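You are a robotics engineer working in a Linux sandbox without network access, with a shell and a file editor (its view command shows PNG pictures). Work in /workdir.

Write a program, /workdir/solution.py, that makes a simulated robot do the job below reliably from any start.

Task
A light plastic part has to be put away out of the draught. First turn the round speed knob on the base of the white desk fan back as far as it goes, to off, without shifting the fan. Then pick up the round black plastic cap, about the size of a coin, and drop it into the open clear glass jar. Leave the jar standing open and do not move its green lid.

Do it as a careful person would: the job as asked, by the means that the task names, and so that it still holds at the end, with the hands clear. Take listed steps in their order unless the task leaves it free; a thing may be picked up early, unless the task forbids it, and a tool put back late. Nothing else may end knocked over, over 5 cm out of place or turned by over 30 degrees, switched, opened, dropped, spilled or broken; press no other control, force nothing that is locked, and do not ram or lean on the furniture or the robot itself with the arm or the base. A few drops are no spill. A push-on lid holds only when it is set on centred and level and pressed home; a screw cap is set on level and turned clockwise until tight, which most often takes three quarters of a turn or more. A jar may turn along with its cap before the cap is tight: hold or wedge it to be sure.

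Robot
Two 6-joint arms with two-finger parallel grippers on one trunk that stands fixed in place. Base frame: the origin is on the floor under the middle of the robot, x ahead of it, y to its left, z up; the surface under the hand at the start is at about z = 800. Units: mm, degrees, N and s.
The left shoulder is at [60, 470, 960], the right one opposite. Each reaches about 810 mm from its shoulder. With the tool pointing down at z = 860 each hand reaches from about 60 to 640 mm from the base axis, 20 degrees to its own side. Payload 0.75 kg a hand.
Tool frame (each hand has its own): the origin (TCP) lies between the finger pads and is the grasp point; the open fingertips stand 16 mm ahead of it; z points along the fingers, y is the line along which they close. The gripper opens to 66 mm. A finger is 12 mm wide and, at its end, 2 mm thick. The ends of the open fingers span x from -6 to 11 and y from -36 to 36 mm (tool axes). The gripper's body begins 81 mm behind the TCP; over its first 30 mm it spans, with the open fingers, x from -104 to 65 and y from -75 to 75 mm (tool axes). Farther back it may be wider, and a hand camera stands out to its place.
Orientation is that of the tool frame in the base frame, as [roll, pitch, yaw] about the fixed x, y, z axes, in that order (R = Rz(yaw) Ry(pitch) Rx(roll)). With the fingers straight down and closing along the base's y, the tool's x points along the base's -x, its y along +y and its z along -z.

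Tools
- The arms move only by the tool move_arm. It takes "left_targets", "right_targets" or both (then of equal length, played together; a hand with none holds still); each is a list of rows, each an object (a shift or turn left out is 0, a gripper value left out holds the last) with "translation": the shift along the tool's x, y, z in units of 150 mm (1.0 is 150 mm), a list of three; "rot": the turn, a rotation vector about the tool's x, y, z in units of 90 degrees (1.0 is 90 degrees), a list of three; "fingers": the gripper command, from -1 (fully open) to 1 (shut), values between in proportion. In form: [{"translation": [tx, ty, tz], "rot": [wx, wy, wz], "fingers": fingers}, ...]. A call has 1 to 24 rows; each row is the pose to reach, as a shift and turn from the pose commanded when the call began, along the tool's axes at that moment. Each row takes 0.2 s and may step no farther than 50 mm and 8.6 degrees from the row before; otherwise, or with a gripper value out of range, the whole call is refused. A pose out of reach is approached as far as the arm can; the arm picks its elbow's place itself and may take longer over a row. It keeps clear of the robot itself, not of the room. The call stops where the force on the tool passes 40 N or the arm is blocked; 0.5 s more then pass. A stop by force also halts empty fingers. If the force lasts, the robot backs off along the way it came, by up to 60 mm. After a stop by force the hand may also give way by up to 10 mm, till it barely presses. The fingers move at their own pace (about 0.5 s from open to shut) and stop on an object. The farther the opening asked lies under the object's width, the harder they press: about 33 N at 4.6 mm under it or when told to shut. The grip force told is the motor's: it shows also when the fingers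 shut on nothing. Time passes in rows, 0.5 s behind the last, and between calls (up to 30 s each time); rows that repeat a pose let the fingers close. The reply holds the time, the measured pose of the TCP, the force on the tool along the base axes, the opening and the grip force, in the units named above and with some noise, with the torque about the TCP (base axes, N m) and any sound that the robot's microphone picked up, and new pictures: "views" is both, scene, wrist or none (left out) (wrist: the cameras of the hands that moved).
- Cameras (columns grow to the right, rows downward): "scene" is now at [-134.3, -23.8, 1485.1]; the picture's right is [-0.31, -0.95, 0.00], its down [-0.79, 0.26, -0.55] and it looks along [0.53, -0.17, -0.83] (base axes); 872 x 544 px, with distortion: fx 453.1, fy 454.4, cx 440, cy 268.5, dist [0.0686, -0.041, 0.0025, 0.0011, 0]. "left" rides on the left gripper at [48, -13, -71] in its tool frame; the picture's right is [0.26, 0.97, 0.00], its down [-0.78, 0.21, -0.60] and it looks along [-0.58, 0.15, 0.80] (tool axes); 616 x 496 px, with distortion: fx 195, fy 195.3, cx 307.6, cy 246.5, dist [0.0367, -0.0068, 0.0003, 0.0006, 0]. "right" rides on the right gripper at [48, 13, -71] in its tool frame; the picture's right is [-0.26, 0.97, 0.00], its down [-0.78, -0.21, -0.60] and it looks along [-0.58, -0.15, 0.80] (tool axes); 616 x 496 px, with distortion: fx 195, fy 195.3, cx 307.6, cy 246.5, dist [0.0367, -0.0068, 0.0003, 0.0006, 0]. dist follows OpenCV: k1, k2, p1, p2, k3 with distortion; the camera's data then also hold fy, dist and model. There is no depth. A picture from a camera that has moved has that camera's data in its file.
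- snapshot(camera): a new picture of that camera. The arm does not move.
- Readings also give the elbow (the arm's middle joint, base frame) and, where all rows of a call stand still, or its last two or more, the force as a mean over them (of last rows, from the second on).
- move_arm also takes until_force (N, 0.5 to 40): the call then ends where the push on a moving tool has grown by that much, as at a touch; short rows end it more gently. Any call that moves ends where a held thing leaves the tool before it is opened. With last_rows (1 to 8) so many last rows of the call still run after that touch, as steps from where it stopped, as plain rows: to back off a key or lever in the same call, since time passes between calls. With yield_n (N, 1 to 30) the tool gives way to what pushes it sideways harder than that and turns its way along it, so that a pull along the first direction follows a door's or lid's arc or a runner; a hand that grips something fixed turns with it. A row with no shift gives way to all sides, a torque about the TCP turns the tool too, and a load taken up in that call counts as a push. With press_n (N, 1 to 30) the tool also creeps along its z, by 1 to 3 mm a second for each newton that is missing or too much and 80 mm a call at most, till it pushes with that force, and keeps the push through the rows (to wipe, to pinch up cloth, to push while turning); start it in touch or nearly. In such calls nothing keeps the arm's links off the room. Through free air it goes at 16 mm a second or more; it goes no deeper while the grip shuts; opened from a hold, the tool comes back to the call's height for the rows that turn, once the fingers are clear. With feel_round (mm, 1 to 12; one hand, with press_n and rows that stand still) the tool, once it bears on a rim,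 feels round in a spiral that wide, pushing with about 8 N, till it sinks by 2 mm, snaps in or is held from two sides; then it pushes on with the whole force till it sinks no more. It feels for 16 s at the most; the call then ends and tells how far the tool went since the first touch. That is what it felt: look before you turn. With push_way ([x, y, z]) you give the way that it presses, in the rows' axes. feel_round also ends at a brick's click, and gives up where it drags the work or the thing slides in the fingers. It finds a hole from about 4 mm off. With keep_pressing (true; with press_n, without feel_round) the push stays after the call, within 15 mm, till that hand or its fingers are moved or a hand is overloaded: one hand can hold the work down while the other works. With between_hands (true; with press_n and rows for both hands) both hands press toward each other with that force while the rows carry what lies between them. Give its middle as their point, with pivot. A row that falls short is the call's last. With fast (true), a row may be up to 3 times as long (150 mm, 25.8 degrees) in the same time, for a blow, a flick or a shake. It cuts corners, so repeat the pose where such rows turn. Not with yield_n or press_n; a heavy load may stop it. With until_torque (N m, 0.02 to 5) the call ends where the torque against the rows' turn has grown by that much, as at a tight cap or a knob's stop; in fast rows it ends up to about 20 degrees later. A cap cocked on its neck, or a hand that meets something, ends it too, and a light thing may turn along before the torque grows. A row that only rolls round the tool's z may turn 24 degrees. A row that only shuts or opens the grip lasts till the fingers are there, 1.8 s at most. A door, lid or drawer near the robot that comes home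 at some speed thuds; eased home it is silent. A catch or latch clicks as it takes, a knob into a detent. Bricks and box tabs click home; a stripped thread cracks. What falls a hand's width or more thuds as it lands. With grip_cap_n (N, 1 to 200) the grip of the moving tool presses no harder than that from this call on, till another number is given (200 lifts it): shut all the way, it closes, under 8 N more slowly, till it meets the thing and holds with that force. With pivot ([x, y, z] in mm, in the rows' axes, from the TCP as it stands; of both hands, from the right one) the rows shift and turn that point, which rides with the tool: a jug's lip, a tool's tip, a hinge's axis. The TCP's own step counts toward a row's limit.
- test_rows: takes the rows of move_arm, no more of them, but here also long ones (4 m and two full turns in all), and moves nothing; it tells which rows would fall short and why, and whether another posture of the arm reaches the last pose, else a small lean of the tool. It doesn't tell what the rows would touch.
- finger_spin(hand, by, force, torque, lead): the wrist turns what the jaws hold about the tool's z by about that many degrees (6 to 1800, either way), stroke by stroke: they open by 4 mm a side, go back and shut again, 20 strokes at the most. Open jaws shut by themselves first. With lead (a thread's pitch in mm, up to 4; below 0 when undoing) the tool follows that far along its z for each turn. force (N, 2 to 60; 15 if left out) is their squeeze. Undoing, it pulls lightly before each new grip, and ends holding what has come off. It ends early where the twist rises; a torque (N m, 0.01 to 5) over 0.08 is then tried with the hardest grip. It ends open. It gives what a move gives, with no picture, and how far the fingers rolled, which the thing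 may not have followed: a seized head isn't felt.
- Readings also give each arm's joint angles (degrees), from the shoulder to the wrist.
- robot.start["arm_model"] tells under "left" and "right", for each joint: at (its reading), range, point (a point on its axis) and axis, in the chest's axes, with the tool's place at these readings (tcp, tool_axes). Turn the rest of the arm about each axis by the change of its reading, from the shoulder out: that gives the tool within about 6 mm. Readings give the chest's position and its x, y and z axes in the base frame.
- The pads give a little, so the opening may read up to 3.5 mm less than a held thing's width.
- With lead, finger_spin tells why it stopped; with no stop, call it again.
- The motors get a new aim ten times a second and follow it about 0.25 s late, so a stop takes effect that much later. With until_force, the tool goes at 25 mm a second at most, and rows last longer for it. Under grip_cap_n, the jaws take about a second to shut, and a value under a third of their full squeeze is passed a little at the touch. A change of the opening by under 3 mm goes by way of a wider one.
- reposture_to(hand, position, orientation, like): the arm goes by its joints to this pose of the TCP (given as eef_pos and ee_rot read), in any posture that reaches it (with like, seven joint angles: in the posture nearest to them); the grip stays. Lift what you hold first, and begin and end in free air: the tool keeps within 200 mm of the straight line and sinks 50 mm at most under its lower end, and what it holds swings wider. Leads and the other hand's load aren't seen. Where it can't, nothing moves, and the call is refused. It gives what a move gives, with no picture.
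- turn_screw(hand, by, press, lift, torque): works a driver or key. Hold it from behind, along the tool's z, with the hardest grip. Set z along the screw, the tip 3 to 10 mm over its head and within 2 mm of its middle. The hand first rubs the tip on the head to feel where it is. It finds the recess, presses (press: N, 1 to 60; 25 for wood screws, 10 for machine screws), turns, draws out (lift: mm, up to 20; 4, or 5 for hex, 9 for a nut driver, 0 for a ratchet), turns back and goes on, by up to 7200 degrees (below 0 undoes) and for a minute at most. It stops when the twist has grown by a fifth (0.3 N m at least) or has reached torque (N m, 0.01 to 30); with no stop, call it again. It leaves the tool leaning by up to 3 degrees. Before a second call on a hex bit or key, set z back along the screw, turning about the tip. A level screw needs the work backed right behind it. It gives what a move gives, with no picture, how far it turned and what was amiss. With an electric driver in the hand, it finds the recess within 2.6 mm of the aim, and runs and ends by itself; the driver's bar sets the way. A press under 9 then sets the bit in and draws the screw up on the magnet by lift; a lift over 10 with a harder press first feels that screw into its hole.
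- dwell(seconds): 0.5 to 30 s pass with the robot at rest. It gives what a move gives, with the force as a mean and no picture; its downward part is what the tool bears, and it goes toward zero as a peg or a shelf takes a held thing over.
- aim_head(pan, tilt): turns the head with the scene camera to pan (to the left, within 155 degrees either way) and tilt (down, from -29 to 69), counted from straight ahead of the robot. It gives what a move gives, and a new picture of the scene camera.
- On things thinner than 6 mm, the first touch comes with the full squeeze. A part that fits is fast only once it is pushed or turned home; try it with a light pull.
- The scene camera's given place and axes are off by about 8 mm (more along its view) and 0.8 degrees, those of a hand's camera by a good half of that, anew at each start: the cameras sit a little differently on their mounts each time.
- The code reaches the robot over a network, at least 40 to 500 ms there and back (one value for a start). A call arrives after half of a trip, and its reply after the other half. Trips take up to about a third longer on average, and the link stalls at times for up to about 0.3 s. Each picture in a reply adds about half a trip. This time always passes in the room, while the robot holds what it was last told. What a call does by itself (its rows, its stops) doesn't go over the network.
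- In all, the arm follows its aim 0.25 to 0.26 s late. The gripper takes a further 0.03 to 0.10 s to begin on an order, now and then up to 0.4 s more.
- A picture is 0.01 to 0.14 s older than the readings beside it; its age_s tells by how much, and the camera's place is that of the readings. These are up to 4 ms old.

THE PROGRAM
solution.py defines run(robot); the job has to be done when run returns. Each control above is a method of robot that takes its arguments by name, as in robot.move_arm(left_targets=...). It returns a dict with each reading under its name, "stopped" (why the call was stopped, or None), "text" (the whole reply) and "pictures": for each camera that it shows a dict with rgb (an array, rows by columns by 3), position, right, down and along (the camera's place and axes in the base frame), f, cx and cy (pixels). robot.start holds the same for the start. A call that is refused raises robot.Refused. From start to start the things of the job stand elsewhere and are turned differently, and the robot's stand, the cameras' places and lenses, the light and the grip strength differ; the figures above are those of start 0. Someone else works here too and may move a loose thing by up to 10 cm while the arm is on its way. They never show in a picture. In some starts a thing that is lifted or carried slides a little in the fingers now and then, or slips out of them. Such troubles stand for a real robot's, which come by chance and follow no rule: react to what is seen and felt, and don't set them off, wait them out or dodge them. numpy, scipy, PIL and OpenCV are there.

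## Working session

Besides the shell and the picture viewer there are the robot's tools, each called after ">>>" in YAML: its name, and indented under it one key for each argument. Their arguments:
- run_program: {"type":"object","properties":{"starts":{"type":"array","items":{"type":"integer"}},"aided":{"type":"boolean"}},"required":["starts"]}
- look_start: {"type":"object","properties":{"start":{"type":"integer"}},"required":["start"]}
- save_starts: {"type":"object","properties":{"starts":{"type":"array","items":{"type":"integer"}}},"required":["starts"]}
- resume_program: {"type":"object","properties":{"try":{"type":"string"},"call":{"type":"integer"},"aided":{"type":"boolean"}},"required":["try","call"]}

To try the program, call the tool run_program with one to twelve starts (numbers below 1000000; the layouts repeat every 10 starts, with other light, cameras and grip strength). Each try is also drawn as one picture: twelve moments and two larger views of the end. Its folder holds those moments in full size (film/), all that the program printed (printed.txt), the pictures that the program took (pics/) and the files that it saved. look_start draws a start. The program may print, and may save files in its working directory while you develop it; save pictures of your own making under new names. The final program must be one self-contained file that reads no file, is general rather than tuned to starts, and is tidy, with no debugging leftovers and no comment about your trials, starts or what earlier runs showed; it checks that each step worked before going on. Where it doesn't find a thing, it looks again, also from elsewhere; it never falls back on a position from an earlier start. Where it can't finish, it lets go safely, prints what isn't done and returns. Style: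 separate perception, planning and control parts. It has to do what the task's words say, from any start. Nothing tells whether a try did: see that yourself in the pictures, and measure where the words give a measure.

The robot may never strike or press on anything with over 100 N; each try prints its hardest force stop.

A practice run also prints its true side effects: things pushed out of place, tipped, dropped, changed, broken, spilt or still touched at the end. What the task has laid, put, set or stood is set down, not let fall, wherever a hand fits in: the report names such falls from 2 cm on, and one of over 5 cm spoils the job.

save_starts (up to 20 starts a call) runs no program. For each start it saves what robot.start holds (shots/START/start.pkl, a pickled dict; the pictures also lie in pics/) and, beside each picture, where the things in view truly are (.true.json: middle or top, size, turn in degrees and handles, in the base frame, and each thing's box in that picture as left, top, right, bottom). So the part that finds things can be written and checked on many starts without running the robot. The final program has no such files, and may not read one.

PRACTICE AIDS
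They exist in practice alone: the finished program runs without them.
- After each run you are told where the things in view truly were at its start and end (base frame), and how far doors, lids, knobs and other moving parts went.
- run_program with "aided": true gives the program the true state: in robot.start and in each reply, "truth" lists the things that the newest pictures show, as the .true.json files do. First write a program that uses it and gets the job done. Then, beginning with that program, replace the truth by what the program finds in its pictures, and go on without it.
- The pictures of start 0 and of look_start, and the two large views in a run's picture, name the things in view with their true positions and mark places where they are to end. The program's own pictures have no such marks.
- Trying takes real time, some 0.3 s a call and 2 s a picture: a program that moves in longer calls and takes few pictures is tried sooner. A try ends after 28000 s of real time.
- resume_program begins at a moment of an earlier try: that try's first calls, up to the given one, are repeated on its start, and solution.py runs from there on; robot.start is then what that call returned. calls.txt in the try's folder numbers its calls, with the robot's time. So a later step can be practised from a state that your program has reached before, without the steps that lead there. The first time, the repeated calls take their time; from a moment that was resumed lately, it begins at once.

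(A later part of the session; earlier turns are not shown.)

```bash
cd /workdir/dev; wc -l p1.py p2.py p3.py wrap.py; cat p1.py
```

```text
  489 p1.py
  326 p2.py
  461 p3.py
   70 wrap.py
 1346 total
"""Turn the desk fan off at its knob, then drop the black cap into the glass jar.

The arm's readings are some millimetres and degrees off, so the hand is steered by sight:
every picture of the hand camera is matched against the wood grain of the bench, and the
camera's place on the hand is measured from the outline of the fingers.  Units: mm, degrees.
"""
from dataclasses import dataclass

import cv2
import numpy as np
from scipy import ndimage
from scipy.optimize import least_squares
from scipy.spatial.transform import Rotation

# ======================================================================================
# Sizes of the things and of the robot
# ======================================================================================

TABLE_Z = 800.0
BENCH_AREA = (150, 760, -560, 360)      # x from, x to, y from, y to

FAN_BASE_RADIUS = 105.0
KNOB_OFFSET = 65.0                      # from the middle of the base toward the fan's front
KNOB_RINGS = ((16.1, 36.0), (15.4, 50.4))   # radius, height over the bench
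KNOB_FIN = (14.9, 3.9, 50.4, 62.7)      # half length, half width, foot and top over the bench
KNOB_HEIGHT, POINTER_HEIGHT = 48.0, 64.3

JAR_RADIUS, JAR_HEIGHT, JAR_FLOOR = 32.0, 88.0, 4.0
JAR_RING_RADIUS, JAR_RING_HEIGHT = 26.3, 73.5   # the green ring under the thread
CAP_RADIUS, CAP_HEIGHT = 9.0, 10.0

TIP = np.array([3.0, 0.0, 16.0])        # the point between the fingertips, in tool axes
HAND_CAMERA = np.array([48.0, 13.0, -71.0])
HAND_CAMERA_AXES = np.array([[-0.26, 0.97, 0.0], [-0.78, -0.21, -0.6], [-0.58, -0.15, 0.8]]).T
FULL_OPENING = 66.0
SHOULDER = np.array([60.0, -470.0, 960.0])
UPPER_ARM, FOREARM, HAND_LENGTH = 305.9, 300.0, 199.7
UP = np.array([0.0, 0.0, 1.0])


class NotDone(Exception):
    """A step of the job cannot be finished."""


def wrap(angle):
    return (angle + 180.0) % 360.0 - 180.0


def direction(azimuth):
    """Level unit vectors at these azimuths."""
    a = np.radians(azimuth)
    return np.stack([np.cos(a), np.sin(a), np.zeros_like(a)], -1)


def azimuth_of(vector):
    return np.degrees(np.arctan2(vector[..., 1], vector[..., 0]))


def at_height(point, height):
    return np.array([point[0], point[1], TABLE_Z + height])


def circle(centre, radius, height, count=48):
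    return at_height(centre, height) + radius * direction(np.arange(count) * 360.0 / count)


def level_distance(a, b):
    return np.linalg.norm(np.asarray(a)[..., :2] - np.asarray(b)[..., :2], axis=-1)


def turn_matrix(rotation_vector):
    return Rotation.from_rotvec(rotation_vector, degrees=True).as_matrix()


def turn_vector(matrix):
    return Rotation.from_matrix(matrix).as_rotvec(degrees=True)


# ======================================================================================
# Perception
# ======================================================================================

class View:
    """A picture with its camera: `axes` (right, down, along as columns) and `place`."""

    def __init__(self, picture):
        self.rgb = np.asarray(picture["rgb"], np.float32)
        self.focal = np.array([picture["f"], picture.get("fy", picture["f"])], float)
        self.centre = np.array([picture["cx"], picture["cy"]], float)
        self.distortion = np.array(picture.get("dist", np.zeros(5)), float)
        axes = np.column_stack([picture["right"], picture["down"], picture["along"]])
        self.axes = Rotation.from_matrix(axes).as_matrix()
        self.place = np.array(picture["position"], float)
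        self.free = np.zeros(self.rgb.shape[:2], np.float32)    # 1 where the room shows
        self.free[2:-2, 2:-2] = 1.0

    def pixels(self, local):
        """Pixels of points given in the camera's own axes."""
        xy = np.clip(local[..., :2] / np.maximum(local[..., 2:], 1e-3), -50, 50)
        x, y = xy[..., 0], xy[..., 1]
        k1, k2, p1, p2, k3 = self.distortion
        limit = 1.1 * np.sum((self.centre / self.focal) ** 2)
        inside = x * x + y * y < limit
        r2 = np.minimum(x * x + y * y, limit)
        gain = 1 + r2 * (k1 + r2 * (k2 + r2 * k3))
        u = x * gain + inside * (2 * p1 * x * y + p2 * (r2 + 2 * x * x))
        v = y * gain + inside * (p1 * (r2 + 2 * y * y) + 2 * p2 * x * y)
        return np.stack([u, v], -1) * self.focal + self.centre

    def project(self, points):
        return self.pixels((np.asarray(points) - self.place) @ self.axes)

    def flatten(self, image, grid):
        """Resample an image of this view on a grid of points."""
        uv = self.project(grid).astype(np.float32)
        return cv2.remap(image.astype(np.float32), uv, None, cv2.INTER_LINEAR,
                         borderMode=cv2.BORDER_REPLICATE)

    def sees(self, points):
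        return sample(self.free, self.project(points)) > 0.5


def sample(image, uv):
    return ndimage.map_coordinates(image, [uv[..., 1], uv[..., 0]], order=1, mode="nearest")


def blur(image, sigma):
    return cv2.GaussianBlur(image.astype(np.float32), (0, 0), sigma)


def level_grid(area, height, step=1.0):
    x, y = np.meshgrid(np.arange(area[0], area[1], step), np.arange(area[2], area[3], step),
                       indexing="ij")
    return np.dstack([x, y, np.full(x.shape, TABLE_Z + height)])


def area_round(point, reach):
    return point[0] - reach, point[0] + reach, point[1] - reach, point[1] + reach


def ring_mean(image, inner, outer, step=1.0, toward=0.0, spread=180.0):
    """Mean of a flattened image over a ring, or a sector of it, round every cell."""
    n = int(outer / step) + 1
    offsets = np.moveaxis(np.mgrid[-n:n + 1, -n:n + 1], 0, -1) * step
    radius = np.linalg.norm(offsets, axis=-1)
    kernel = (radius >= inner) & (radius <= outer)
    kernel &= np.abs(wrap(azimuth_of(offsets) - toward)) <= spread
    return cv2.filter2D(image.astype(np.float32), -1, (kernel / kernel.sum()).astype(np.float32))


def peak(score, grid):
    cell = np.unravel_index(np.argmax(score), score.shape)
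    return grid[cell].copy(), float(score[cell])


def best_shift(score_of, dimensions, reach, count=15):
    """The shift within `reach` that scores highest on a lattice, and its score."""
    ticks = [np.linspace(-reach, reach, count)] * dimensions + [[0.0]] * (3 - dimensions)
    shifts = np.stack(np.meshgrid(*ticks), -1).reshape(-1, 3)
    return peak(score_of(shifts[:, None, :]), shifts)


def hit_table(origin, rays):
    return origin + rays * (TABLE_Z - origin[2]) / rays[:, 2:]


# ---- where a camera is --------------------------------------------------------------

def wood_mask(view):
    red, green, blue = np.moveaxis(blur(view.rgb, 2.0) + 4, -1, 0)
    mask = ((red > 1.22 * blue) & (red > 1.13 * green) & (red < 2.6 * green)).astype(np.uint8)
    mask = cv2.morphologyEx(mask, cv2.MORPH_OPEN, np.ones((5, 5), np.uint8))
    return cv2.morphologyEx(mask, cv2.MORPH_CLOSE, np.ones((11, 11), np.uint8)) * view.free


class BenchMap:
    """The bench's wood grain as the scene camera saw it; other views are located on it."""

    CELL = 2.0
    HALF_PATCH = 12
    FEWEST_MATCHES = 12

    def __init__(self, scene):
        self.scene = scene
        self.fine_grid = level_grid(BENCH_AREA, 0.0, self.CELL / 2)
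        self.grid = self._halve(self.fine_grid)
        self.grain = self._grain(scene)[0]

    @staticmethod
    def _halve(image):
        return cv2.resize(image, None, fx=0.5, fy=0.5, interpolation=cv2.INTER_AREA)

    def _grain(self, view):
        tone = np.log(view.rgb @ [0.5, 0.35, 0.15] + 10)
        flat = self._halve(view.flatten(np.dstack([tone, wood_mask(view)]), self.fine_grid))
        wood = cv2.erode((flat[..., 1] > 0.9).astype(np.float32), np.ones((3, 3), np.uint8))
        fine, coarse = (blur(flat[..., 0] * wood, s) / (blur(wood, s) + 1e-4) for s in (0.8, 5))
        return (fine - coarse) * wood, wood

    def _matches(self, view, search, tolerance):
        """Patches of grain: where the view puts them and where the map has them."""
        grain, wood = self._grain(view)
        half = self.HALF_PATCH
        cover = cv2.blur(wood, (2 * half + 1, 2 * half + 1))
        seen, mapped = [], []
        for i, j in np.argwhere(cover[half:-half:8, half:-half:8] > 0.7) * 8 + half:
            top, left = max(0, i - half - search), max(0, j - half - search)
            window = self.grain[top:i + half + search + 1, left:j + half + search + 1]
            patch = grain[i - half:i + half + 1, j - half:j + half + 1]
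            fit = cv2.matchTemplate(window, patch, cv2.TM_CCOEFF_NORMED)
            a, b = np.unravel_index(fit.argmax(), fit.shape)
            if fit[a, b] < 0.4 or a in (0, fit.shape[0] - 1) or b in (0, fit.shape[1] - 1):
                continue
            rest = [0.5 * (before - after) / min(before - 2 * here + after, -1e-6)
                    for before, here, after in (fit[a - 1:a + 2, b], fit[a, b - 1:b + 2])]
            seen.append(self.grid[i, j])
            mapped.append(self.grid[top + half + a, left + half + b]
                          + self.CELL * np.append(rest, 0))
        seen, mapped = np.reshape(seen, (-1, 3)), np.reshape(mapped, (-1, 3))
        if len(seen) < self.FEWEST_MATCHES:
            return seen, mapped
        agree = cv2.findHomography(seen[:, :2], mapped[:, :2], cv2.RANSAC, tolerance,
                                   maxIters=4000)[1].ravel() > 0
        return seen[agree], mapped[agree]

    def locate(self, view, level_map=False):
        """Correct the view's camera pose, and with `level_map` the map's own tilt too.

        Returns False, with the view as it was, if too little grain is recognised.
        """
        scene, given = self.scene, (view.axes, view.place)
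        for search, tolerance in ((30, 5.0), (5, 2.0), (3, 1.2)):
            seen, mapped = self._matches(view, search, tolerance)
            if len(seen) < self.FEWEST_MATCHES:
                view.axes, view.place = given
                return False
            rays, map_rays = seen - view.place, mapped - scene.place
            weight = 200 / np.maximum(np.linalg.norm(rays, axis=1, keepdims=True), 200)

            def misfit(x):
                here = hit_table(view.place + x[:3], rays @ turn_matrix(x[3:6]).T)
                there = hit_table(scene.place, map_rays @ turn_matrix([*x[6:], 0]).T)
                return np.concatenate([((here - there)[:, :2] * weight).ravel(),
                                       x[:6] * 0.02, x[6:] * (0.3 if level_map else 1e3)])

            x = least_squares(misfit, np.zeros(8), loss="soft_l1").x
            view.place, view.axes = view.place + x[:3], turn_matrix(x[3:6]) @ view.axes
            if level_map:
                scene.axes = turn_matrix([*x[6:], 0]) @ scene.axes
                self.grain = self._grain(scene)[0]
        return True


# ---- the fingers --------------------------------------------------------------------

def finger_corners(opening, side, length):
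    """The outline of a finger's end as its camera sees it, from the tip point in tool axes."""
    inner = opening / 2 + 0.75
    corners = np.array([(-4.5 - 0.166 * length, inner, -length),
                        (-4.5, inner, 0), (4.5, inner, 0), (4.5, inner + 4.2, 0),
                        (4.5 + 0.213 * length, inner + 4.2 + 0.394 * length, -length)])
    return corners * [1, side, 1]


def hide_fingers(view, opening, mount, mount_axes):
    """Mark the fingers in a hand view as not showing the room."""
    for side in (-1, 1):
        corners = view.pixels((finger_corners(opening, side, 30) - mount) @ mount_axes)
        corners[0] += 15 * (corners[0] - corners[1])
        corners[4] += 15 * (corners[4] - corners[3])
        cv2.fillPoly(view.free, [corners.round().astype(np.int32)], 0.0)
    view.free = cv2.erode(view.free, np.ones((5, 5), np.uint8))


def measure_mount(samples, mount_axes):
    """The hand camera's place from the tip point, from (view, opening) pairs."""
    mount = HAND_CAMERA - TIP
    for reach, count, gap in ((15.0, 21, 2.5), (2.0, 9, 1.2), (0.5, 7, 1.2)):
        def contrast(shifts):
            total = 0.0
            for view, opening in samples:
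                tone = np.log(blur(view.rgb.max(-1), 0.8 * gap) + 30)
                for side in (-1, 1):
                    corners = finger_corners(opening, side, 30)
                    for k, n in ((0, 15), (1, 9), (3, 15)):
                        edge = np.linspace(corners[k], corners[k + 1], n)
                        uv = view.pixels((edge - mount - shifts) @ mount_axes)
                        middle = (uv[:, 1:] + uv[:, :-1]) / 2
                        out = np.diff(uv, axis=1)[..., ::-1] * [side, -side]
                        out *= gap / np.linalg.norm(out, axis=-1, keepdims=True)
                        step = sample(tone, middle + out) - sample(tone, middle - out)
                        total = total + np.arcsinh(step / 0.15).sum(-1)
            return total
        mount = mount + best_shift(contrast, 3, reach, count)[0]
    return mount


# ---- outlines of things -------------------------------------------------------------

def silhouette(view, parts):
    """Pixels along the joint outline of convex parts, with their outward normals."""
    hulls = [cv2.convexHull(view.project(part).astype(np.float32))[:, 0] for part in parts]
    points, normals = [], []
    for hull in hulls:
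        loop = np.vstack([hull, hull[:1]])
        along = np.append(0, np.cumsum(np.linalg.norm(np.diff(loop, axis=0), axis=1)))
        even = np.column_stack([np.interp(np.linspace(0, along[-1], 61), along, c) for c in loop.T])
        for a, b in zip(even, even[1:]):
            middle = tuple((a + b) / 2)
            if all(cv2.pointPolygonTest(h, middle, False) < 0 for h in hulls if h is not hull):
                points.append(middle)
                normals.append((b - a)[::-1] * [1, -1] / (np.linalg.norm(b - a) + 1e-9))
    return np.array(points), np.array(normals)


def fit_outline(view, tone, parts, reach):
    """The level shift that lays the parts' outline on steps from low tone inside to high
    tone outside, and the strength of those steps."""
    anchor = np.vstack(parts).mean(0)
    pixel = np.linalg.norm(anchor - view.place) / view.focal[0]
    total = np.zeros(3)
    for span in (reach, reach / 6, reach / 30):
        gap = max(1.2, span / 8 / pixel)
        smooth = blur(tone, 0.6 * gap)
        points, normals = silhouette(view, [part + total for part in parts])

        def contrast(shifts):
            uv = points + view.project(anchor + total + shifts) - view.project(anchor + total)
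            step = sample(smooth, uv + gap * normals) - sample(smooth, uv - gap * normals)
            return np.mean(np.arcsinh(step / 0.1) * sample(view.free, uv), -1)

        shift, strength = best_shift(contrast, 2, span, 21)
        total = total + shift
    return total, strength


# ---- the fan ------------------------------------------------------------------------

@dataclass
class Fan:
    knob: np.ndarray    # on the knob's axis
    heading: float      # the azimuth that it blows toward

    def angle_to_off(self, pointer):
        """How far the knob has to go anticlockwise; the 0 mark lies toward the column."""
        return wrap(self.heading + 180.0 - pointer)


def find_fan(view):
    """The fan is a white disc of the base's size with a grey knob off its middle."""
    whiteness = view.rgb.min(-1) * view.free
    grid = level_grid((150, 900, -750, 500), 6.0, 3.0)
    flat = view.flatten(whiteness, grid)
    white = flat > 0.45 * np.percentile(whiteness, 99)
    base, roundness = peak(ring_mean(white, 80, 99, 3.0) - ring_mean(white, 113, 130, 3.0), grid)
    if roundness < 0.75:
        return None
    whiteness = whiteness / np.median(flat[level_distance(grid, base) < 95])
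    rim = np.vstack([circle(base, FAN_BASE_RADIUS, height) for height in (1.0, 10.0)])
    base = base + fit_outline(view, -whiteness, [rim], 12.0)[0]

    grid = level_grid(area_round(base, 120), KNOB_HEIGHT)
    flat = view.flatten(whiteness, grid)
    plinth = ring_mean(flat, 22, 30)
    likely = (np.abs(level_distance(grid, base) - KNOB_OFFSET) < 12) & (plinth > 0.75)
    knob, contrast = peak((plinth - ring_mean(flat, 0, 17)) * likely, grid)
    if contrast < 0.2:
        return None
    knob = fit_knob(view, np.log(view.rgb.mean(-1) + 30), knob, 10.0)
    return Fan(knob, float(azimuth_of(knob - base)))


def knob_parts(knob, pointer):
    body = np.vstack([circle(knob, radius, height) for radius, height in KNOB_RINGS])
    length, width, foot, top = KNOB_FIN
    fin = [at_height(knob, height) + a * direction(pointer) + b * direction(pointer + 90)
           for a in (-length, length) for b in (-width, width) for height in (foot, top)]
    return [body, np.array(fin)]


def fit_knob(view, tone, knob, reach):
    fits = [fit_outline(view, tone, knob_parts(knob, fin), reach) for fin in range(0, 180, 15)]
    return knob + max(fits, key=lambda fit: fit[1])[0]


def measure_knob(view, knob, reach):
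    """The knob's place and the azimuth of its white pointer in a close view, or None."""
    tone = np.log(view.rgb.mean(-1) + 30)
    knob = fit_knob(view, tone, knob, reach)
    angles = np.arange(0.0, 360.0, 0.5)
    for _ in range(2):
        mark = at_height(knob, POINTER_HEIGHT) + np.arange(6, 14)[:, None, None] * direction(angles)
        left, on, right = (sample(tone, view.project(mark + side * direction(angles + 90)))
                           for side in (-2.4, 0.0, 2.4))
        stripe = np.mean(on - np.maximum(left, right), 0)
        pointer, clarity = peak(ndimage.gaussian_filter1d(stripe, 4, mode="wrap"), angles)
        shift, strength = fit_outline(view, tone, knob_parts(knob, pointer), 2.0)
        knob = knob + shift
    return (knob, float(pointer)) if strength > 0.4 and clarity > 0.08 else None


# ---- the jar ------------------------------------------------------------------------

def find_jar(view, area=BENCH_AREA):
    """The jar's place, from the thin green ring round its neck (the lid is a full disc)."""
    red, green, blue = np.moveaxis(blur(view.rgb, 0.6), -1, 0)
    greenness = np.clip((green - (0.7 * red + 0.3 * blue)) / (green + 30), -0.03, 0.2)

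    def ring_score(area, step):
        grid = level_grid(area, JAR_RING_HEIGHT, step)
        flat, free = view.flatten(greenness, grid), view.flatten(view.free, grid)
        total, shown = 0.0, 0.0
        for toward in range(0, 360, 30):
            inside, on, outside = (
                ring_mean(flat, JAR_RING_RADIUS + a, JAR_RING_RADIUS + b, step, toward, 15)
                for a, b in ((-9, -5), (-1.6, 1.6), (5, 9)))
            visible = ring_mean(free, JAR_RING_RADIUS - 3, JAR_RING_RADIUS + 3, step, toward, 15)
            total = total + np.tanh((on - np.maximum(inside, outside)) / 0.08) * visible
            shown = shown + visible
        return peak(total / np.maximum(shown, 8), grid)

    jar, score = ring_score(area, 1.5)
    return ring_score(area_round(jar, 42), 0.4)[0] if score > 0.3 else None


# ---- the cap ------------------------------------------------------------------------

def colour_hole(view, area):
    """Per cell: how much less red a cap-sized disc is than the wood all round it."""
    redness = view.rgb[..., 0] - view.rgb[..., 1]
    wood = wood_mask(view)
    floor = 1.0 + 0.1 * np.sum(redness * wood) / max(wood.sum(), 1.0)
    flat = view.flatten(redness, level_grid(area, 0.6 * CAP_HEIGHT))
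    around = np.sort([ring_mean(flat, 12, 17, 1.0, toward, 22.5) for toward in range(0, 360, 45)], 0)
    inside = ring_mean(flat, 0, CAP_RADIUS - 2)
    return np.log((around[:5].clip(0) + floor) / (inside.clip(0) + floor)).mean(0)


def round_rim(view, area, height):
    """Per cell: how well the edges round it follow a circle of the cap's size."""
    tone = np.log(blur(view.rgb.mean(-1), 0.6) + 15)
    slope_x, slope_y = np.gradient(blur(view.flatten(tone, level_grid(area, height)), 0.8))
    votes = []
    for x, y, _ in direction(np.arange(0.0, 360.0, 15.0)).astype(np.float32):
        facing = np.abs(slope_x * x + slope_y * y) - np.abs(slope_x * y - slope_y * x)
        on_rim = [cv2.warpAffine(facing, np.array([[1, 0, -r * y], [0, 1, -r * x]]),
                                 facing.shape[::-1]) for r in CAP_RADIUS + np.array([-2, -0.5, 1])]
        votes.append(np.arcsinh(np.mean(on_rim, 0) / 0.02))
    return np.mean(votes, 0)


def find_cap(view, area, in_the_open, doubted=()):
    """The cap's place on the bench, or None.  It may glint, so its darkness is not relied on."""
    grid = level_grid(area, CAP_HEIGHT / 2)
    hole = colour_hole(view, area)
    score = hole + round_rim(view, area, CAP_HEIGHT - 0.5)
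    for spot in doubted:
        score -= 0.4 * (level_distance(grid, spot) < 12)
    likely = (score > 1.1) & (hole > 0.25) & (score == ndimage.maximum_filter(score, 25))
    likely &= ring_mean(view.flatten(view.free, grid), 0, CAP_RADIUS + 3) > 0.9
    for cap in grid[likely][np.argsort(-score[likely])]:
        if in_the_open(cap, view.place):
            return cap
    return None


def cap_lies_in(view, jar):
    """Whether the cap shows on the jar's floor, in a view down through its mouth."""
    area = area_round(jar, 45)
    grid = level_grid(area, JAR_FLOOR + CAP_HEIGHT - 0.5)
    red = view.flatten(np.log(view.rgb[..., 0] + 15), grid)
    darkness = ring_mean(red, 11, 15) - ring_mean(red, 0, CAP_RADIUS - 2)
    score = round_rim(view, area, JAR_FLOOR + CAP_HEIGHT - 0.5) + darkness.clip(0, 0.4)
    return score[level_distance(grid, jar) < 21].max() > 1.1


def find_clutter(view):
    """A grid and the distance from each cell to white or green things lying on the bench."""
    step = 3.0
    grid = level_grid(BENCH_AREA, 12.0, step)
    red, green, blue = np.moveaxis(view.flatten(view.rgb, grid), -1, 0)
    solid = (blue > 0.35 * np.percentile(view.rgb[..., 2], 99)) | (green > 1.4 * red + 8)
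    solid = ndimage.binary_opening(solid, np.ones((9, 9)))
    things, count = ndimage.label(solid)
    for thing in range(1, count + 1):
        solid |= ndimage.binary_closing(things == thing, np.ones((17, 17)))
    return grid, step * ndimage.distance_transform_edt(~solid)
```

```bash
cd /workdir/dev; cat p2.py
```

```text
# ======================================================================================
# Planning
#
# A pose of the hand is (x, y, z, yaw, lean): the point between the fingertips, the
# azimuth of the hand's bracket side (tool -x), and how far the hand leans from upright
# toward that side.  The fingers always close along a level line.
# ======================================================================================

POSE_SCALE = np.array([1.0, 1.0, 1.0, 2.0, 3.0])    # mm that the hand's body moves per unit
ROOMY = 35.0                                        # more clearance than this gains nothing
KNOB_OPENING, CAP_OPENING, RELEASE_OPENING = 50.0, 44.0, 27.0
CARRY_HEIGHT = JAR_HEIGHT + 27.0                    # the fingertips pass over the jar
STROKE = 32.0                                       # the longest turn of the knob in one grip


def make_pose(tip, yaw, lean):
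    yaw, lean = np.broadcast_arrays(yaw, lean)
    tip = np.broadcast_to(tip, yaw.shape + (3,))
    return np.concatenate([tip, yaw[..., None], lean[..., None]], -1).astype(float)


def raised(pose, height):
    return pose + np.array([0, 0, height, 0, 0])


def tool_axes(poses):
    side, lean = direction(poses[..., 3]), np.radians(poses[..., 4:])
    x = UP * np.sin(lean) - side * np.cos(lean)
    z = -UP * np.cos(lean) - side * np.sin(lean)
    return np.stack([x, np.cross(z, x), z], -1)


def pose_of(tip, axes):
    """The nearest pose to a hand's true place, its yaw within the wrist's range."""
    arm = azimuth_of(tip - SHOULDER)
    yaw = arm + wrap(azimuth_of(axes[:, 1]) - 90 - arm)
    return make_pose(tip, yaw, np.degrees(np.arctan2(axes[2, 0], -axes[2, 2])))


def pose_distance(a, b):
    return np.linalg.norm((a - b) * POSE_SCALE, axis=-1)


def subdivide(frames, step):
    """Frames (place, axes) along straight legs, `step` mm or `step` / 4 degrees apart at most."""
    between = []
    for (place, axes), (to_place, to_axes) in zip(frames, frames[1:]):
        turn = turn_vector(axes.T @ to_axes)
        count = int(max(np.linalg.norm(to_place - place), 4 * np.linalg.norm(turn)) / step) + 1
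        between += [(place + (to_place - place) * part, axes @ turn_matrix(turn * part))
                    for part in np.arange(1, count + 1) / count]
    return between


def joints_of(place, axes):
    """Waist, shoulder, elbow and the three wrist angles that give the TCP this pose."""
    reach = place - HAND_LENGTH * axes[:, 2] - SHOULDER
    length = np.linalg.norm(reach)
    at_shoulder, at_elbow = np.degrees(np.arccos(np.clip([
        (UPPER_ARM ** 2 + length ** 2 - FOREARM ** 2) / (2 * UPPER_ARM * length),
        (length ** 2 - UPPER_ARM ** 2 - FOREARM ** 2) / (2 * UPPER_ARM * FOREARM)], -1, 1)))
    waist, shoulder = azimuth_of(reach), -np.degrees(np.arcsin(reach[2] / length)) - at_shoulder
    forearm = Rotation.from_euler("ZY", [waist, shoulder + at_elbow], degrees=True)
    wrist = forearm.inv() * Rotation.from_matrix(axes[:, ::-1] * [1, 1, -1])
    return np.array([waist, shoulder, at_elbow, *wrist.as_euler("XYX", degrees=True)])


def frame_of(joints):
    """The TCP's place and axes at these joint angles."""
    upper = Rotation.from_euler("ZY", joints[:2], degrees=True)
    forearm = upper * Rotation.from_euler("Y", joints[2], degrees=True)
    hand = forearm * Rotation.from_euler("XYX", joints[3:], degrees=True)
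    links = zip((upper, forearm, hand), (UPPER_ARM, FOREARM, HAND_LENGTH))
    return (SHOULDER + sum(link.apply([length, 0, 0]) for link, length in links),
            hand.as_matrix()[:, ::-1] * [-1, 1, 1])


def arm_posture(tips, axes):
    """Elbow, wrist and strain: up to 1 as the arm nears full stretch, over 1 out of range."""
    reach = tips - axes @ (TIP + [0, 0, HAND_LENGTH]) - SHOULDER
    length = np.linalg.norm(reach, axis=-1)
    out = direction(azimuth_of(reach))
    cosine = (UPPER_ARM ** 2 + length ** 2 - FOREARM ** 2) / (2 * UPPER_ARM * length)
    rise = (np.arcsin(reach[..., 2] / length) + np.arccos(np.clip(cosine, -1, 1)))[..., None]
    elbow = UPPER_ARM * (out * np.cos(rise) + UP * np.sin(rise))
    fore, across = (reach - elbow) / FOREARM, np.cross(UP, out)
    hand = np.stack([fore, across, np.cross(fore, across)], -2) @ axes
    roll = np.degrees(np.arctan2(hand[..., 1, 2], -hand[..., 2, 2]))
    bend = np.degrees(np.arccos(np.clip(hand[..., 0, 2], -1, 1)))
    twist = np.degrees(np.arctan2(hand[..., 0, 1], -hand[..., 0, 0]))
    beyond = (length - 592, 250 - length, np.abs(roll) - 110, bend - 119, 18 - bend,
              np.abs(twist) - 155)
    strain = np.clip((length - 542) / 50, 0, 1) ** 2 + sum(np.maximum(b, 0) for b in beyond)
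    return SHOULDER + elbow, SHOULDER + reach, strain


def hand_spheres(opening):
    """Spheres (x, y, z from the tip point, radius) that cover the hand."""
    spheres = [(53, 14, -78, 12), (-50, 0, -122, 18),                    # camera, bracket's stem
               (0, 0, -122, 36), (0, 0, -160, 34), (0, 0, -200, 38)]     # motor, wrist
    for side in (-1, 1):
        inner = opening / 2
        spheres += [(3 + x, side * (inner + y), z, r) for x, y, z, r in (    # finger
            (-2.5, 2.5, 13.5, 2.5), (2.5, 2.5, 13.5, 2.5), (0, 3, 4, 7), (0, 6, -10, 11),
            (0, 10, -28, 16), (0, 13, -50, 24))]
        spheres += [(x, side * y, -84, 13) for x, y in (                     # rail
            (-24, 10), (24, 10), (-21, 28), (21, 28), (-17, 46), (17, 46), (-12, 64), (12, 64))]
        spheres += [(x, side * 11, z, 13) for x, z in (                      # bracket
            (-99, -109), (-103, -116), (-79, -119), (-83, -126))]
    return np.array(spheres, float) - np.append(TIP, 0)


class Revolved:
    """Signed distance to a solid of revolution, given its outline as (radius, along) pairs."""

    SPAN = 400

    def __init__(self, outline):
        solid = np.zeros((2 * self.SPAN, self.SPAN), np.uint8)
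        cv2.fillPoly(solid, [np.array(outline, np.int32) + [0, self.SPAN]], 1)
        self.table = (ndimage.distance_transform_edt(1 - solid)
                      - ndimage.distance_transform_edt(solid))

    def distance(self, offsets, axis):
        along = offsets @ axis
        radius = np.sqrt(np.maximum(np.sum(offsets ** 2, -1) - along ** 2, 0))
        return sample(self.table, np.stack([radius, along + self.SPAN], -1))


class World:
    """What is known to stand on the bench, and how the arm fits among it."""

    FAN_AXIS_HEIGHT = 265.0
    CLUTTER_HEIGHT = 18.0
    DECK_FRONT, DECK_Z = 205.0, 835.0       # the robot's own deck

    def __init__(self, fan, jar, clutter, doubt=0.0):
        self.fan, self.jar, self.clutter = fan, jar, clutter
        self.doubt = doubt                  # how far all this may be off for the arm
        self.arm_offset = np.zeros(3)       # true places less the arm's readings
        self.fan_head = Revolved([(0, 20), (60, 18), (100, 12), (113, 5), (126, -8), (135, -27),
                                  (122, -60), (100, -77), (110, -130), (55, -182), (0, -182)])
        self.fan_foot = Revolved([(0, 0), (105, 0), (105, 13), (95, 21), (32, 38), (22, 60),
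                                  (22, 230), (0, 230)])
        self.fan_knob = Revolved([(0, 0), (36, 0), (36, 36), (16, 36), (16, 62), (0, 62)])
        self.jar_body = Revolved([(0, 0), (JAR_RADIUS, 0), (JAR_RADIUS, 66), (26, JAR_HEIGHT),
                                  (0, JAR_HEIGHT)])

    def in_front_of_fan(self):
        """The middle of the bench that lies in the draught and within the arm's reach."""
        return self.fan.knob + 170 * direction(self.fan.heading) - [120, 0, 0]

    def distance(self, points):
        ahead, knob = direction(self.fan.heading), at_height(self.fan.knob, 0)
        grid, gaps = self.clutter
        cells = (points[..., :2] - grid[0, 0, :2]) / (grid[1, 1, :2] - grid[0, 0, :2])
        over_clutter = points[..., 2] - TABLE_Z - self.CLUTTER_HEIGHT
        distances = [
            self.fan_head.distance(points - knob - self.FAN_AXIS_HEIGHT * UP, ahead),
            self.fan_foot.distance(points - knob + KNOB_OFFSET * ahead, UP),
            self.fan_knob.distance(points - knob, UP),
            np.hypot(sample(gaps, cells[..., ::-1]), np.maximum(over_clutter, 0)),
            np.maximum(points[..., 0] - self.DECK_FRONT, points[..., 2] - self.DECK_Z)]
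        if self.jar is not None:
            distances.append(self.jar_body.distance(points - at_height(self.jar, 0), UP))
        return np.minimum.reduce(distances)

    def in_the_open(self, point, eye):
        """Whether nothing known stands on this point of the bench or hides it from the eye."""
        ray = np.linspace(point, point + (eye - point) * JAR_HEIGHT / (eye[2] - point[2]), 30)
        return self.distance(ray).min() > 3

    def assess(self, poses, opening):
        """Per pose: the clearance of the fingers, that of the rest, and the arm's strain."""
        axes, spheres = tool_axes(poses), hand_spheres(opening)
        elbow, wrist, strain = arm_posture(poses[..., :3] - self.arm_offset, axes)
        forearm = np.linspace(wrist, elbow, 9, axis=-2)[..., 1:, :] + self.arm_offset
        hand = poses[..., None, :3] + spheres[:, :3] @ np.swapaxes(axes, -1, -2)
        points = np.concatenate([hand, forearm], -2)
        radii = np.append(spheres[:, 3], [36, 36, 28, 24, 24, 30, 40, 45])
        finger = np.append(spheres[:, 2] > -50, np.zeros(8, bool))
        floor = np.where(finger, TABLE_Z - 12, TABLE_Z + CAP_HEIGHT)
        gaps = np.minimum(self.distance(points), points[..., 2] - floor) - radii - self.doubt
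        return gaps[..., finger].min(-1), gaps[..., ~finger].min(-1), strain

    def clearance(self, poses, opening):
        fingers, body, _ = self.assess(poses, opening)
        return np.minimum(fingers, body)


def depth_below_rim(poses):
    """How far the hand is below the height at which it clears the jar wherever that stands."""
    spheres = hand_spheres(0.0)
    heights = poses[..., 2:3] + tool_axes(poses)[..., 2, :] @ spheres[:, :3].T - spheres[:, 3]
    return TABLE_Z + JAR_HEIGHT + 15 - heights.min(-1)


def plan_path(world, start, goal, opening):
    """Poses from start to goal whose straight legs gain clearance soon after either end."""
    ends = np.array([start, goal])
    end_fingers, end_body, end_strain = world.assess(ends, opening)

    def judge(paths):
        poses = np.linspace(paths[:, :-1], paths[:, 1:], 14, axis=2).reshape(len(paths), -1, 5)
        fingers, body, strain = world.assess(poses, opening)
        away = pose_distance(poses[..., None, :], ends)
        lack, loss = 0.0, 0.0
        for gap, end_gap in ((fingers, end_fingers), (body, end_body)):
            lack = lack + np.maximum(np.minimum((end_gap + 0.2 * away).min(-1), ROOMY) - gap, 0)
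            loss = loss + np.maximum(np.minimum((end_gap + 0.1 * away).min(-1) - 3, 6) - gap, 0)
        loss = loss + np.maximum(strain - max(end_strain.max(), 1) - 1, 0)
        steps = pose_distance(poses[:, :-1], poses[:, 1:])
        length = np.sum(steps * (1 + np.clip(depth_below_rim(poses[:, 1:]) / 20, 0, 1)), -1)
        return length + 8 * lack.max(-1) + 20 * lack.mean(-1) + 200 * loss.max(-1), lack, loss

    best = np.linspace(start, goal, 5)
    cost, lack, loss = judge(best[None])
    if lack.max() < 3 and loss.max() == 0:
        return ends
    random = np.random.default_rng(0)
    scale = max(pose_distance(start, goal) / 4, 30)
    for _ in range(3):
        paths = best[None]
        for spread in np.geomspace(scale, 3, 18):
            trials = paths[random.integers(len(paths), size=60)]
            noise = random.normal(size=(60, 3, 5)) * (random.random((60, 3, 1)) < 0.5)
            trials[:, 1:-1] += spread * (noise + random.normal(size=(60, 1, 5))) / 2 / POSE_SCALE
            paths = np.concatenate([paths, trials])
            paths = paths[np.argsort(judge(paths)[0])[:6]]
        best = paths[0]
        if judge(best[None])[2].max() < 1:
            return best
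        scale *= 1.5
    raise NotDone("there is no free way for the hand")


def knob_pose(fan, yaw, lean, back=0.0):
    """The fingers round the knob, their tips a little past its axis, or drawn back from it."""
    pose = make_pose(at_height(fan.knob, 50.5), yaw, lean)
    pose[..., :3] += tool_axes(pose)[..., 2] * (8.0 - back)
    return pose


def plan_strokes(world):
    """Yaw at the start of a stroke, its length and the lean: the hand must fit under the cage."""
    yaws, leans = world.fan.heading + np.arange(-40.0, 81.0, 2.0), np.arange(46.0, 61.0)
    poses = knob_pose(world.fan, yaws[:, None], leans[None, :])
    _, body, strain = world.assess(poses, KNOB_OPENING)
    for length, needed in ((STROKE, 9.0), (24.0, 7.0), (16.0, 4.0), (12.0, 0.0)):
        window = int(length / 2) + 1
        room = np.lib.stride_tricks.sliding_window_view(body - 5 * strain, window, axis=0)
        score = room.min(-1) + 0.1 * room.mean(-1)
        i, j = np.unravel_index(score.argmax(), score.shape)
        if room[i, j].min() >= needed:
            return yaws[i], length, leans[j]
    raise NotDone("the hand does not fit to the fan's knob")


def choose_pose(world, poses, openings, heights, now):
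    """Of candidate poses, the roomiest and most upright one that can be come down to."""
    column = np.array([raised(poses, height) for height in heights])
    fingers, body, strain = np.concatenate([world.assess(column, o) for o in openings], 1)
    fits = (np.minimum(fingers + 1, body - 5).min(0) > 0) & (strain.max(0) < 4)
    if not fits.any():
        raise NotDone("the hand cannot get to where it has to be")
    room = np.minimum(np.minimum(fingers + 12, body).min(0), ROOMY)
    score = (np.minimum(room, 20) + 0.3 * room - 0.25 * np.abs(poses[:, 4])
             - 0.02 * np.abs(poses[:, 3] - now[3]) - 5 * strain.max(0))
    return poses[fits][np.argmax(score[fits])]


def orientations_at(point):
    yaws, leans = np.meshgrid(np.arange(-150.0, 151.0, 7.5), np.arange(-45.0, 36.0, 5.0))
    return azimuth_of(point - SHOULDER) + yaws.ravel(), leans.ravel()


def grasp_pose(cap, yaw, lean):
    """The fingertips either side of the cap, their lowest corner just off the bench."""
    sine = np.sin(np.radians(lean))[..., None]
    return make_pose(at_height(cap, 2.0) + 5 * np.abs(sine) * UP - 5 * sine * direction(yaw),
                     yaw, lean)


def release_pose(jar, held, yaw, lean):
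    """The cap, held at `held` in tool axes from the tip point, just over the jar's mouth."""
    pose = make_pose(at_height(jar, JAR_HEIGHT + 7.0), yaw, lean)
    pose[..., :3] -= tool_axes(pose) @ held
    return pose


def peering_pose(jar, yaw, lean):
    """The hand camera straight over the jar's mouth."""
    pose = make_pose(at_height(jar, CARRY_HEIGHT), yaw, lean)
    pose[..., :2] -= (tool_axes(pose) @ (HAND_CAMERA - TIP))[..., :2]
    return pose


def high_poses(world):
    """Poses over the bench in front of the fan with plenty of room all round."""
    middle = world.in_front_of_fan()
    ticks = (middle[0] + np.arange(-120, 121, 60), middle[1] + np.arange(-120, 121, 60),
             [TABLE_Z + 150, TABLE_Z + 200], np.arange(-60, 181, 30), [-20, 0, 20])
    poses = np.stack(np.meshgrid(*ticks), -1).reshape(-1, 5)
    fingers, body, strain = world.assess(poses, FULL_OPENING)
    return poses[(np.minimum(fingers, body) > 45) & (strain < 0.8)]


def viewpoints(world, near, now, count, spread=70.0):
    """Poses from which the hand camera sees most of what it has not yet seen round a place."""
    spots = level_grid(area_round(near, 241), 0.0, 20.0).reshape(-1, 3)
    spots = spots[world.distance(spots + 10 * UP) > 5]
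    unseen = np.exp(-level_distance(spots, near) / spread)
    poses = high_poses(world)
    axes = tool_axes(poses)
    rays = spots - (poses[:, :3] + axes @ (HAND_CAMERA - TIP))[:, None]
    right, down, along = np.moveaxis(rays @ axes @ HAND_CAMERA_AXES, -1, 0)
    shown = (np.abs(right) < 1.3 * along) & (down > -1.1 * along) & (down < -0.25 * along)
    if world.jar is not None:
        for height in (30, 60, JAR_HEIGHT):
            shown &= level_distance(spots + rays * height / rays[..., 2:], world.jar) > 40
    quality = shown * np.minimum(250 / np.linalg.norm(rays, axis=-1), 0.95) ** 2
    for _ in range(min(count, len(poses))):
        best = np.argmax((quality @ unseen) / (1 + pose_distance(poses, now) / 1500))
        unseen, now = unseen * (1 - quality[best]), poses[best]
        quality[best] = 0
        yield now
```

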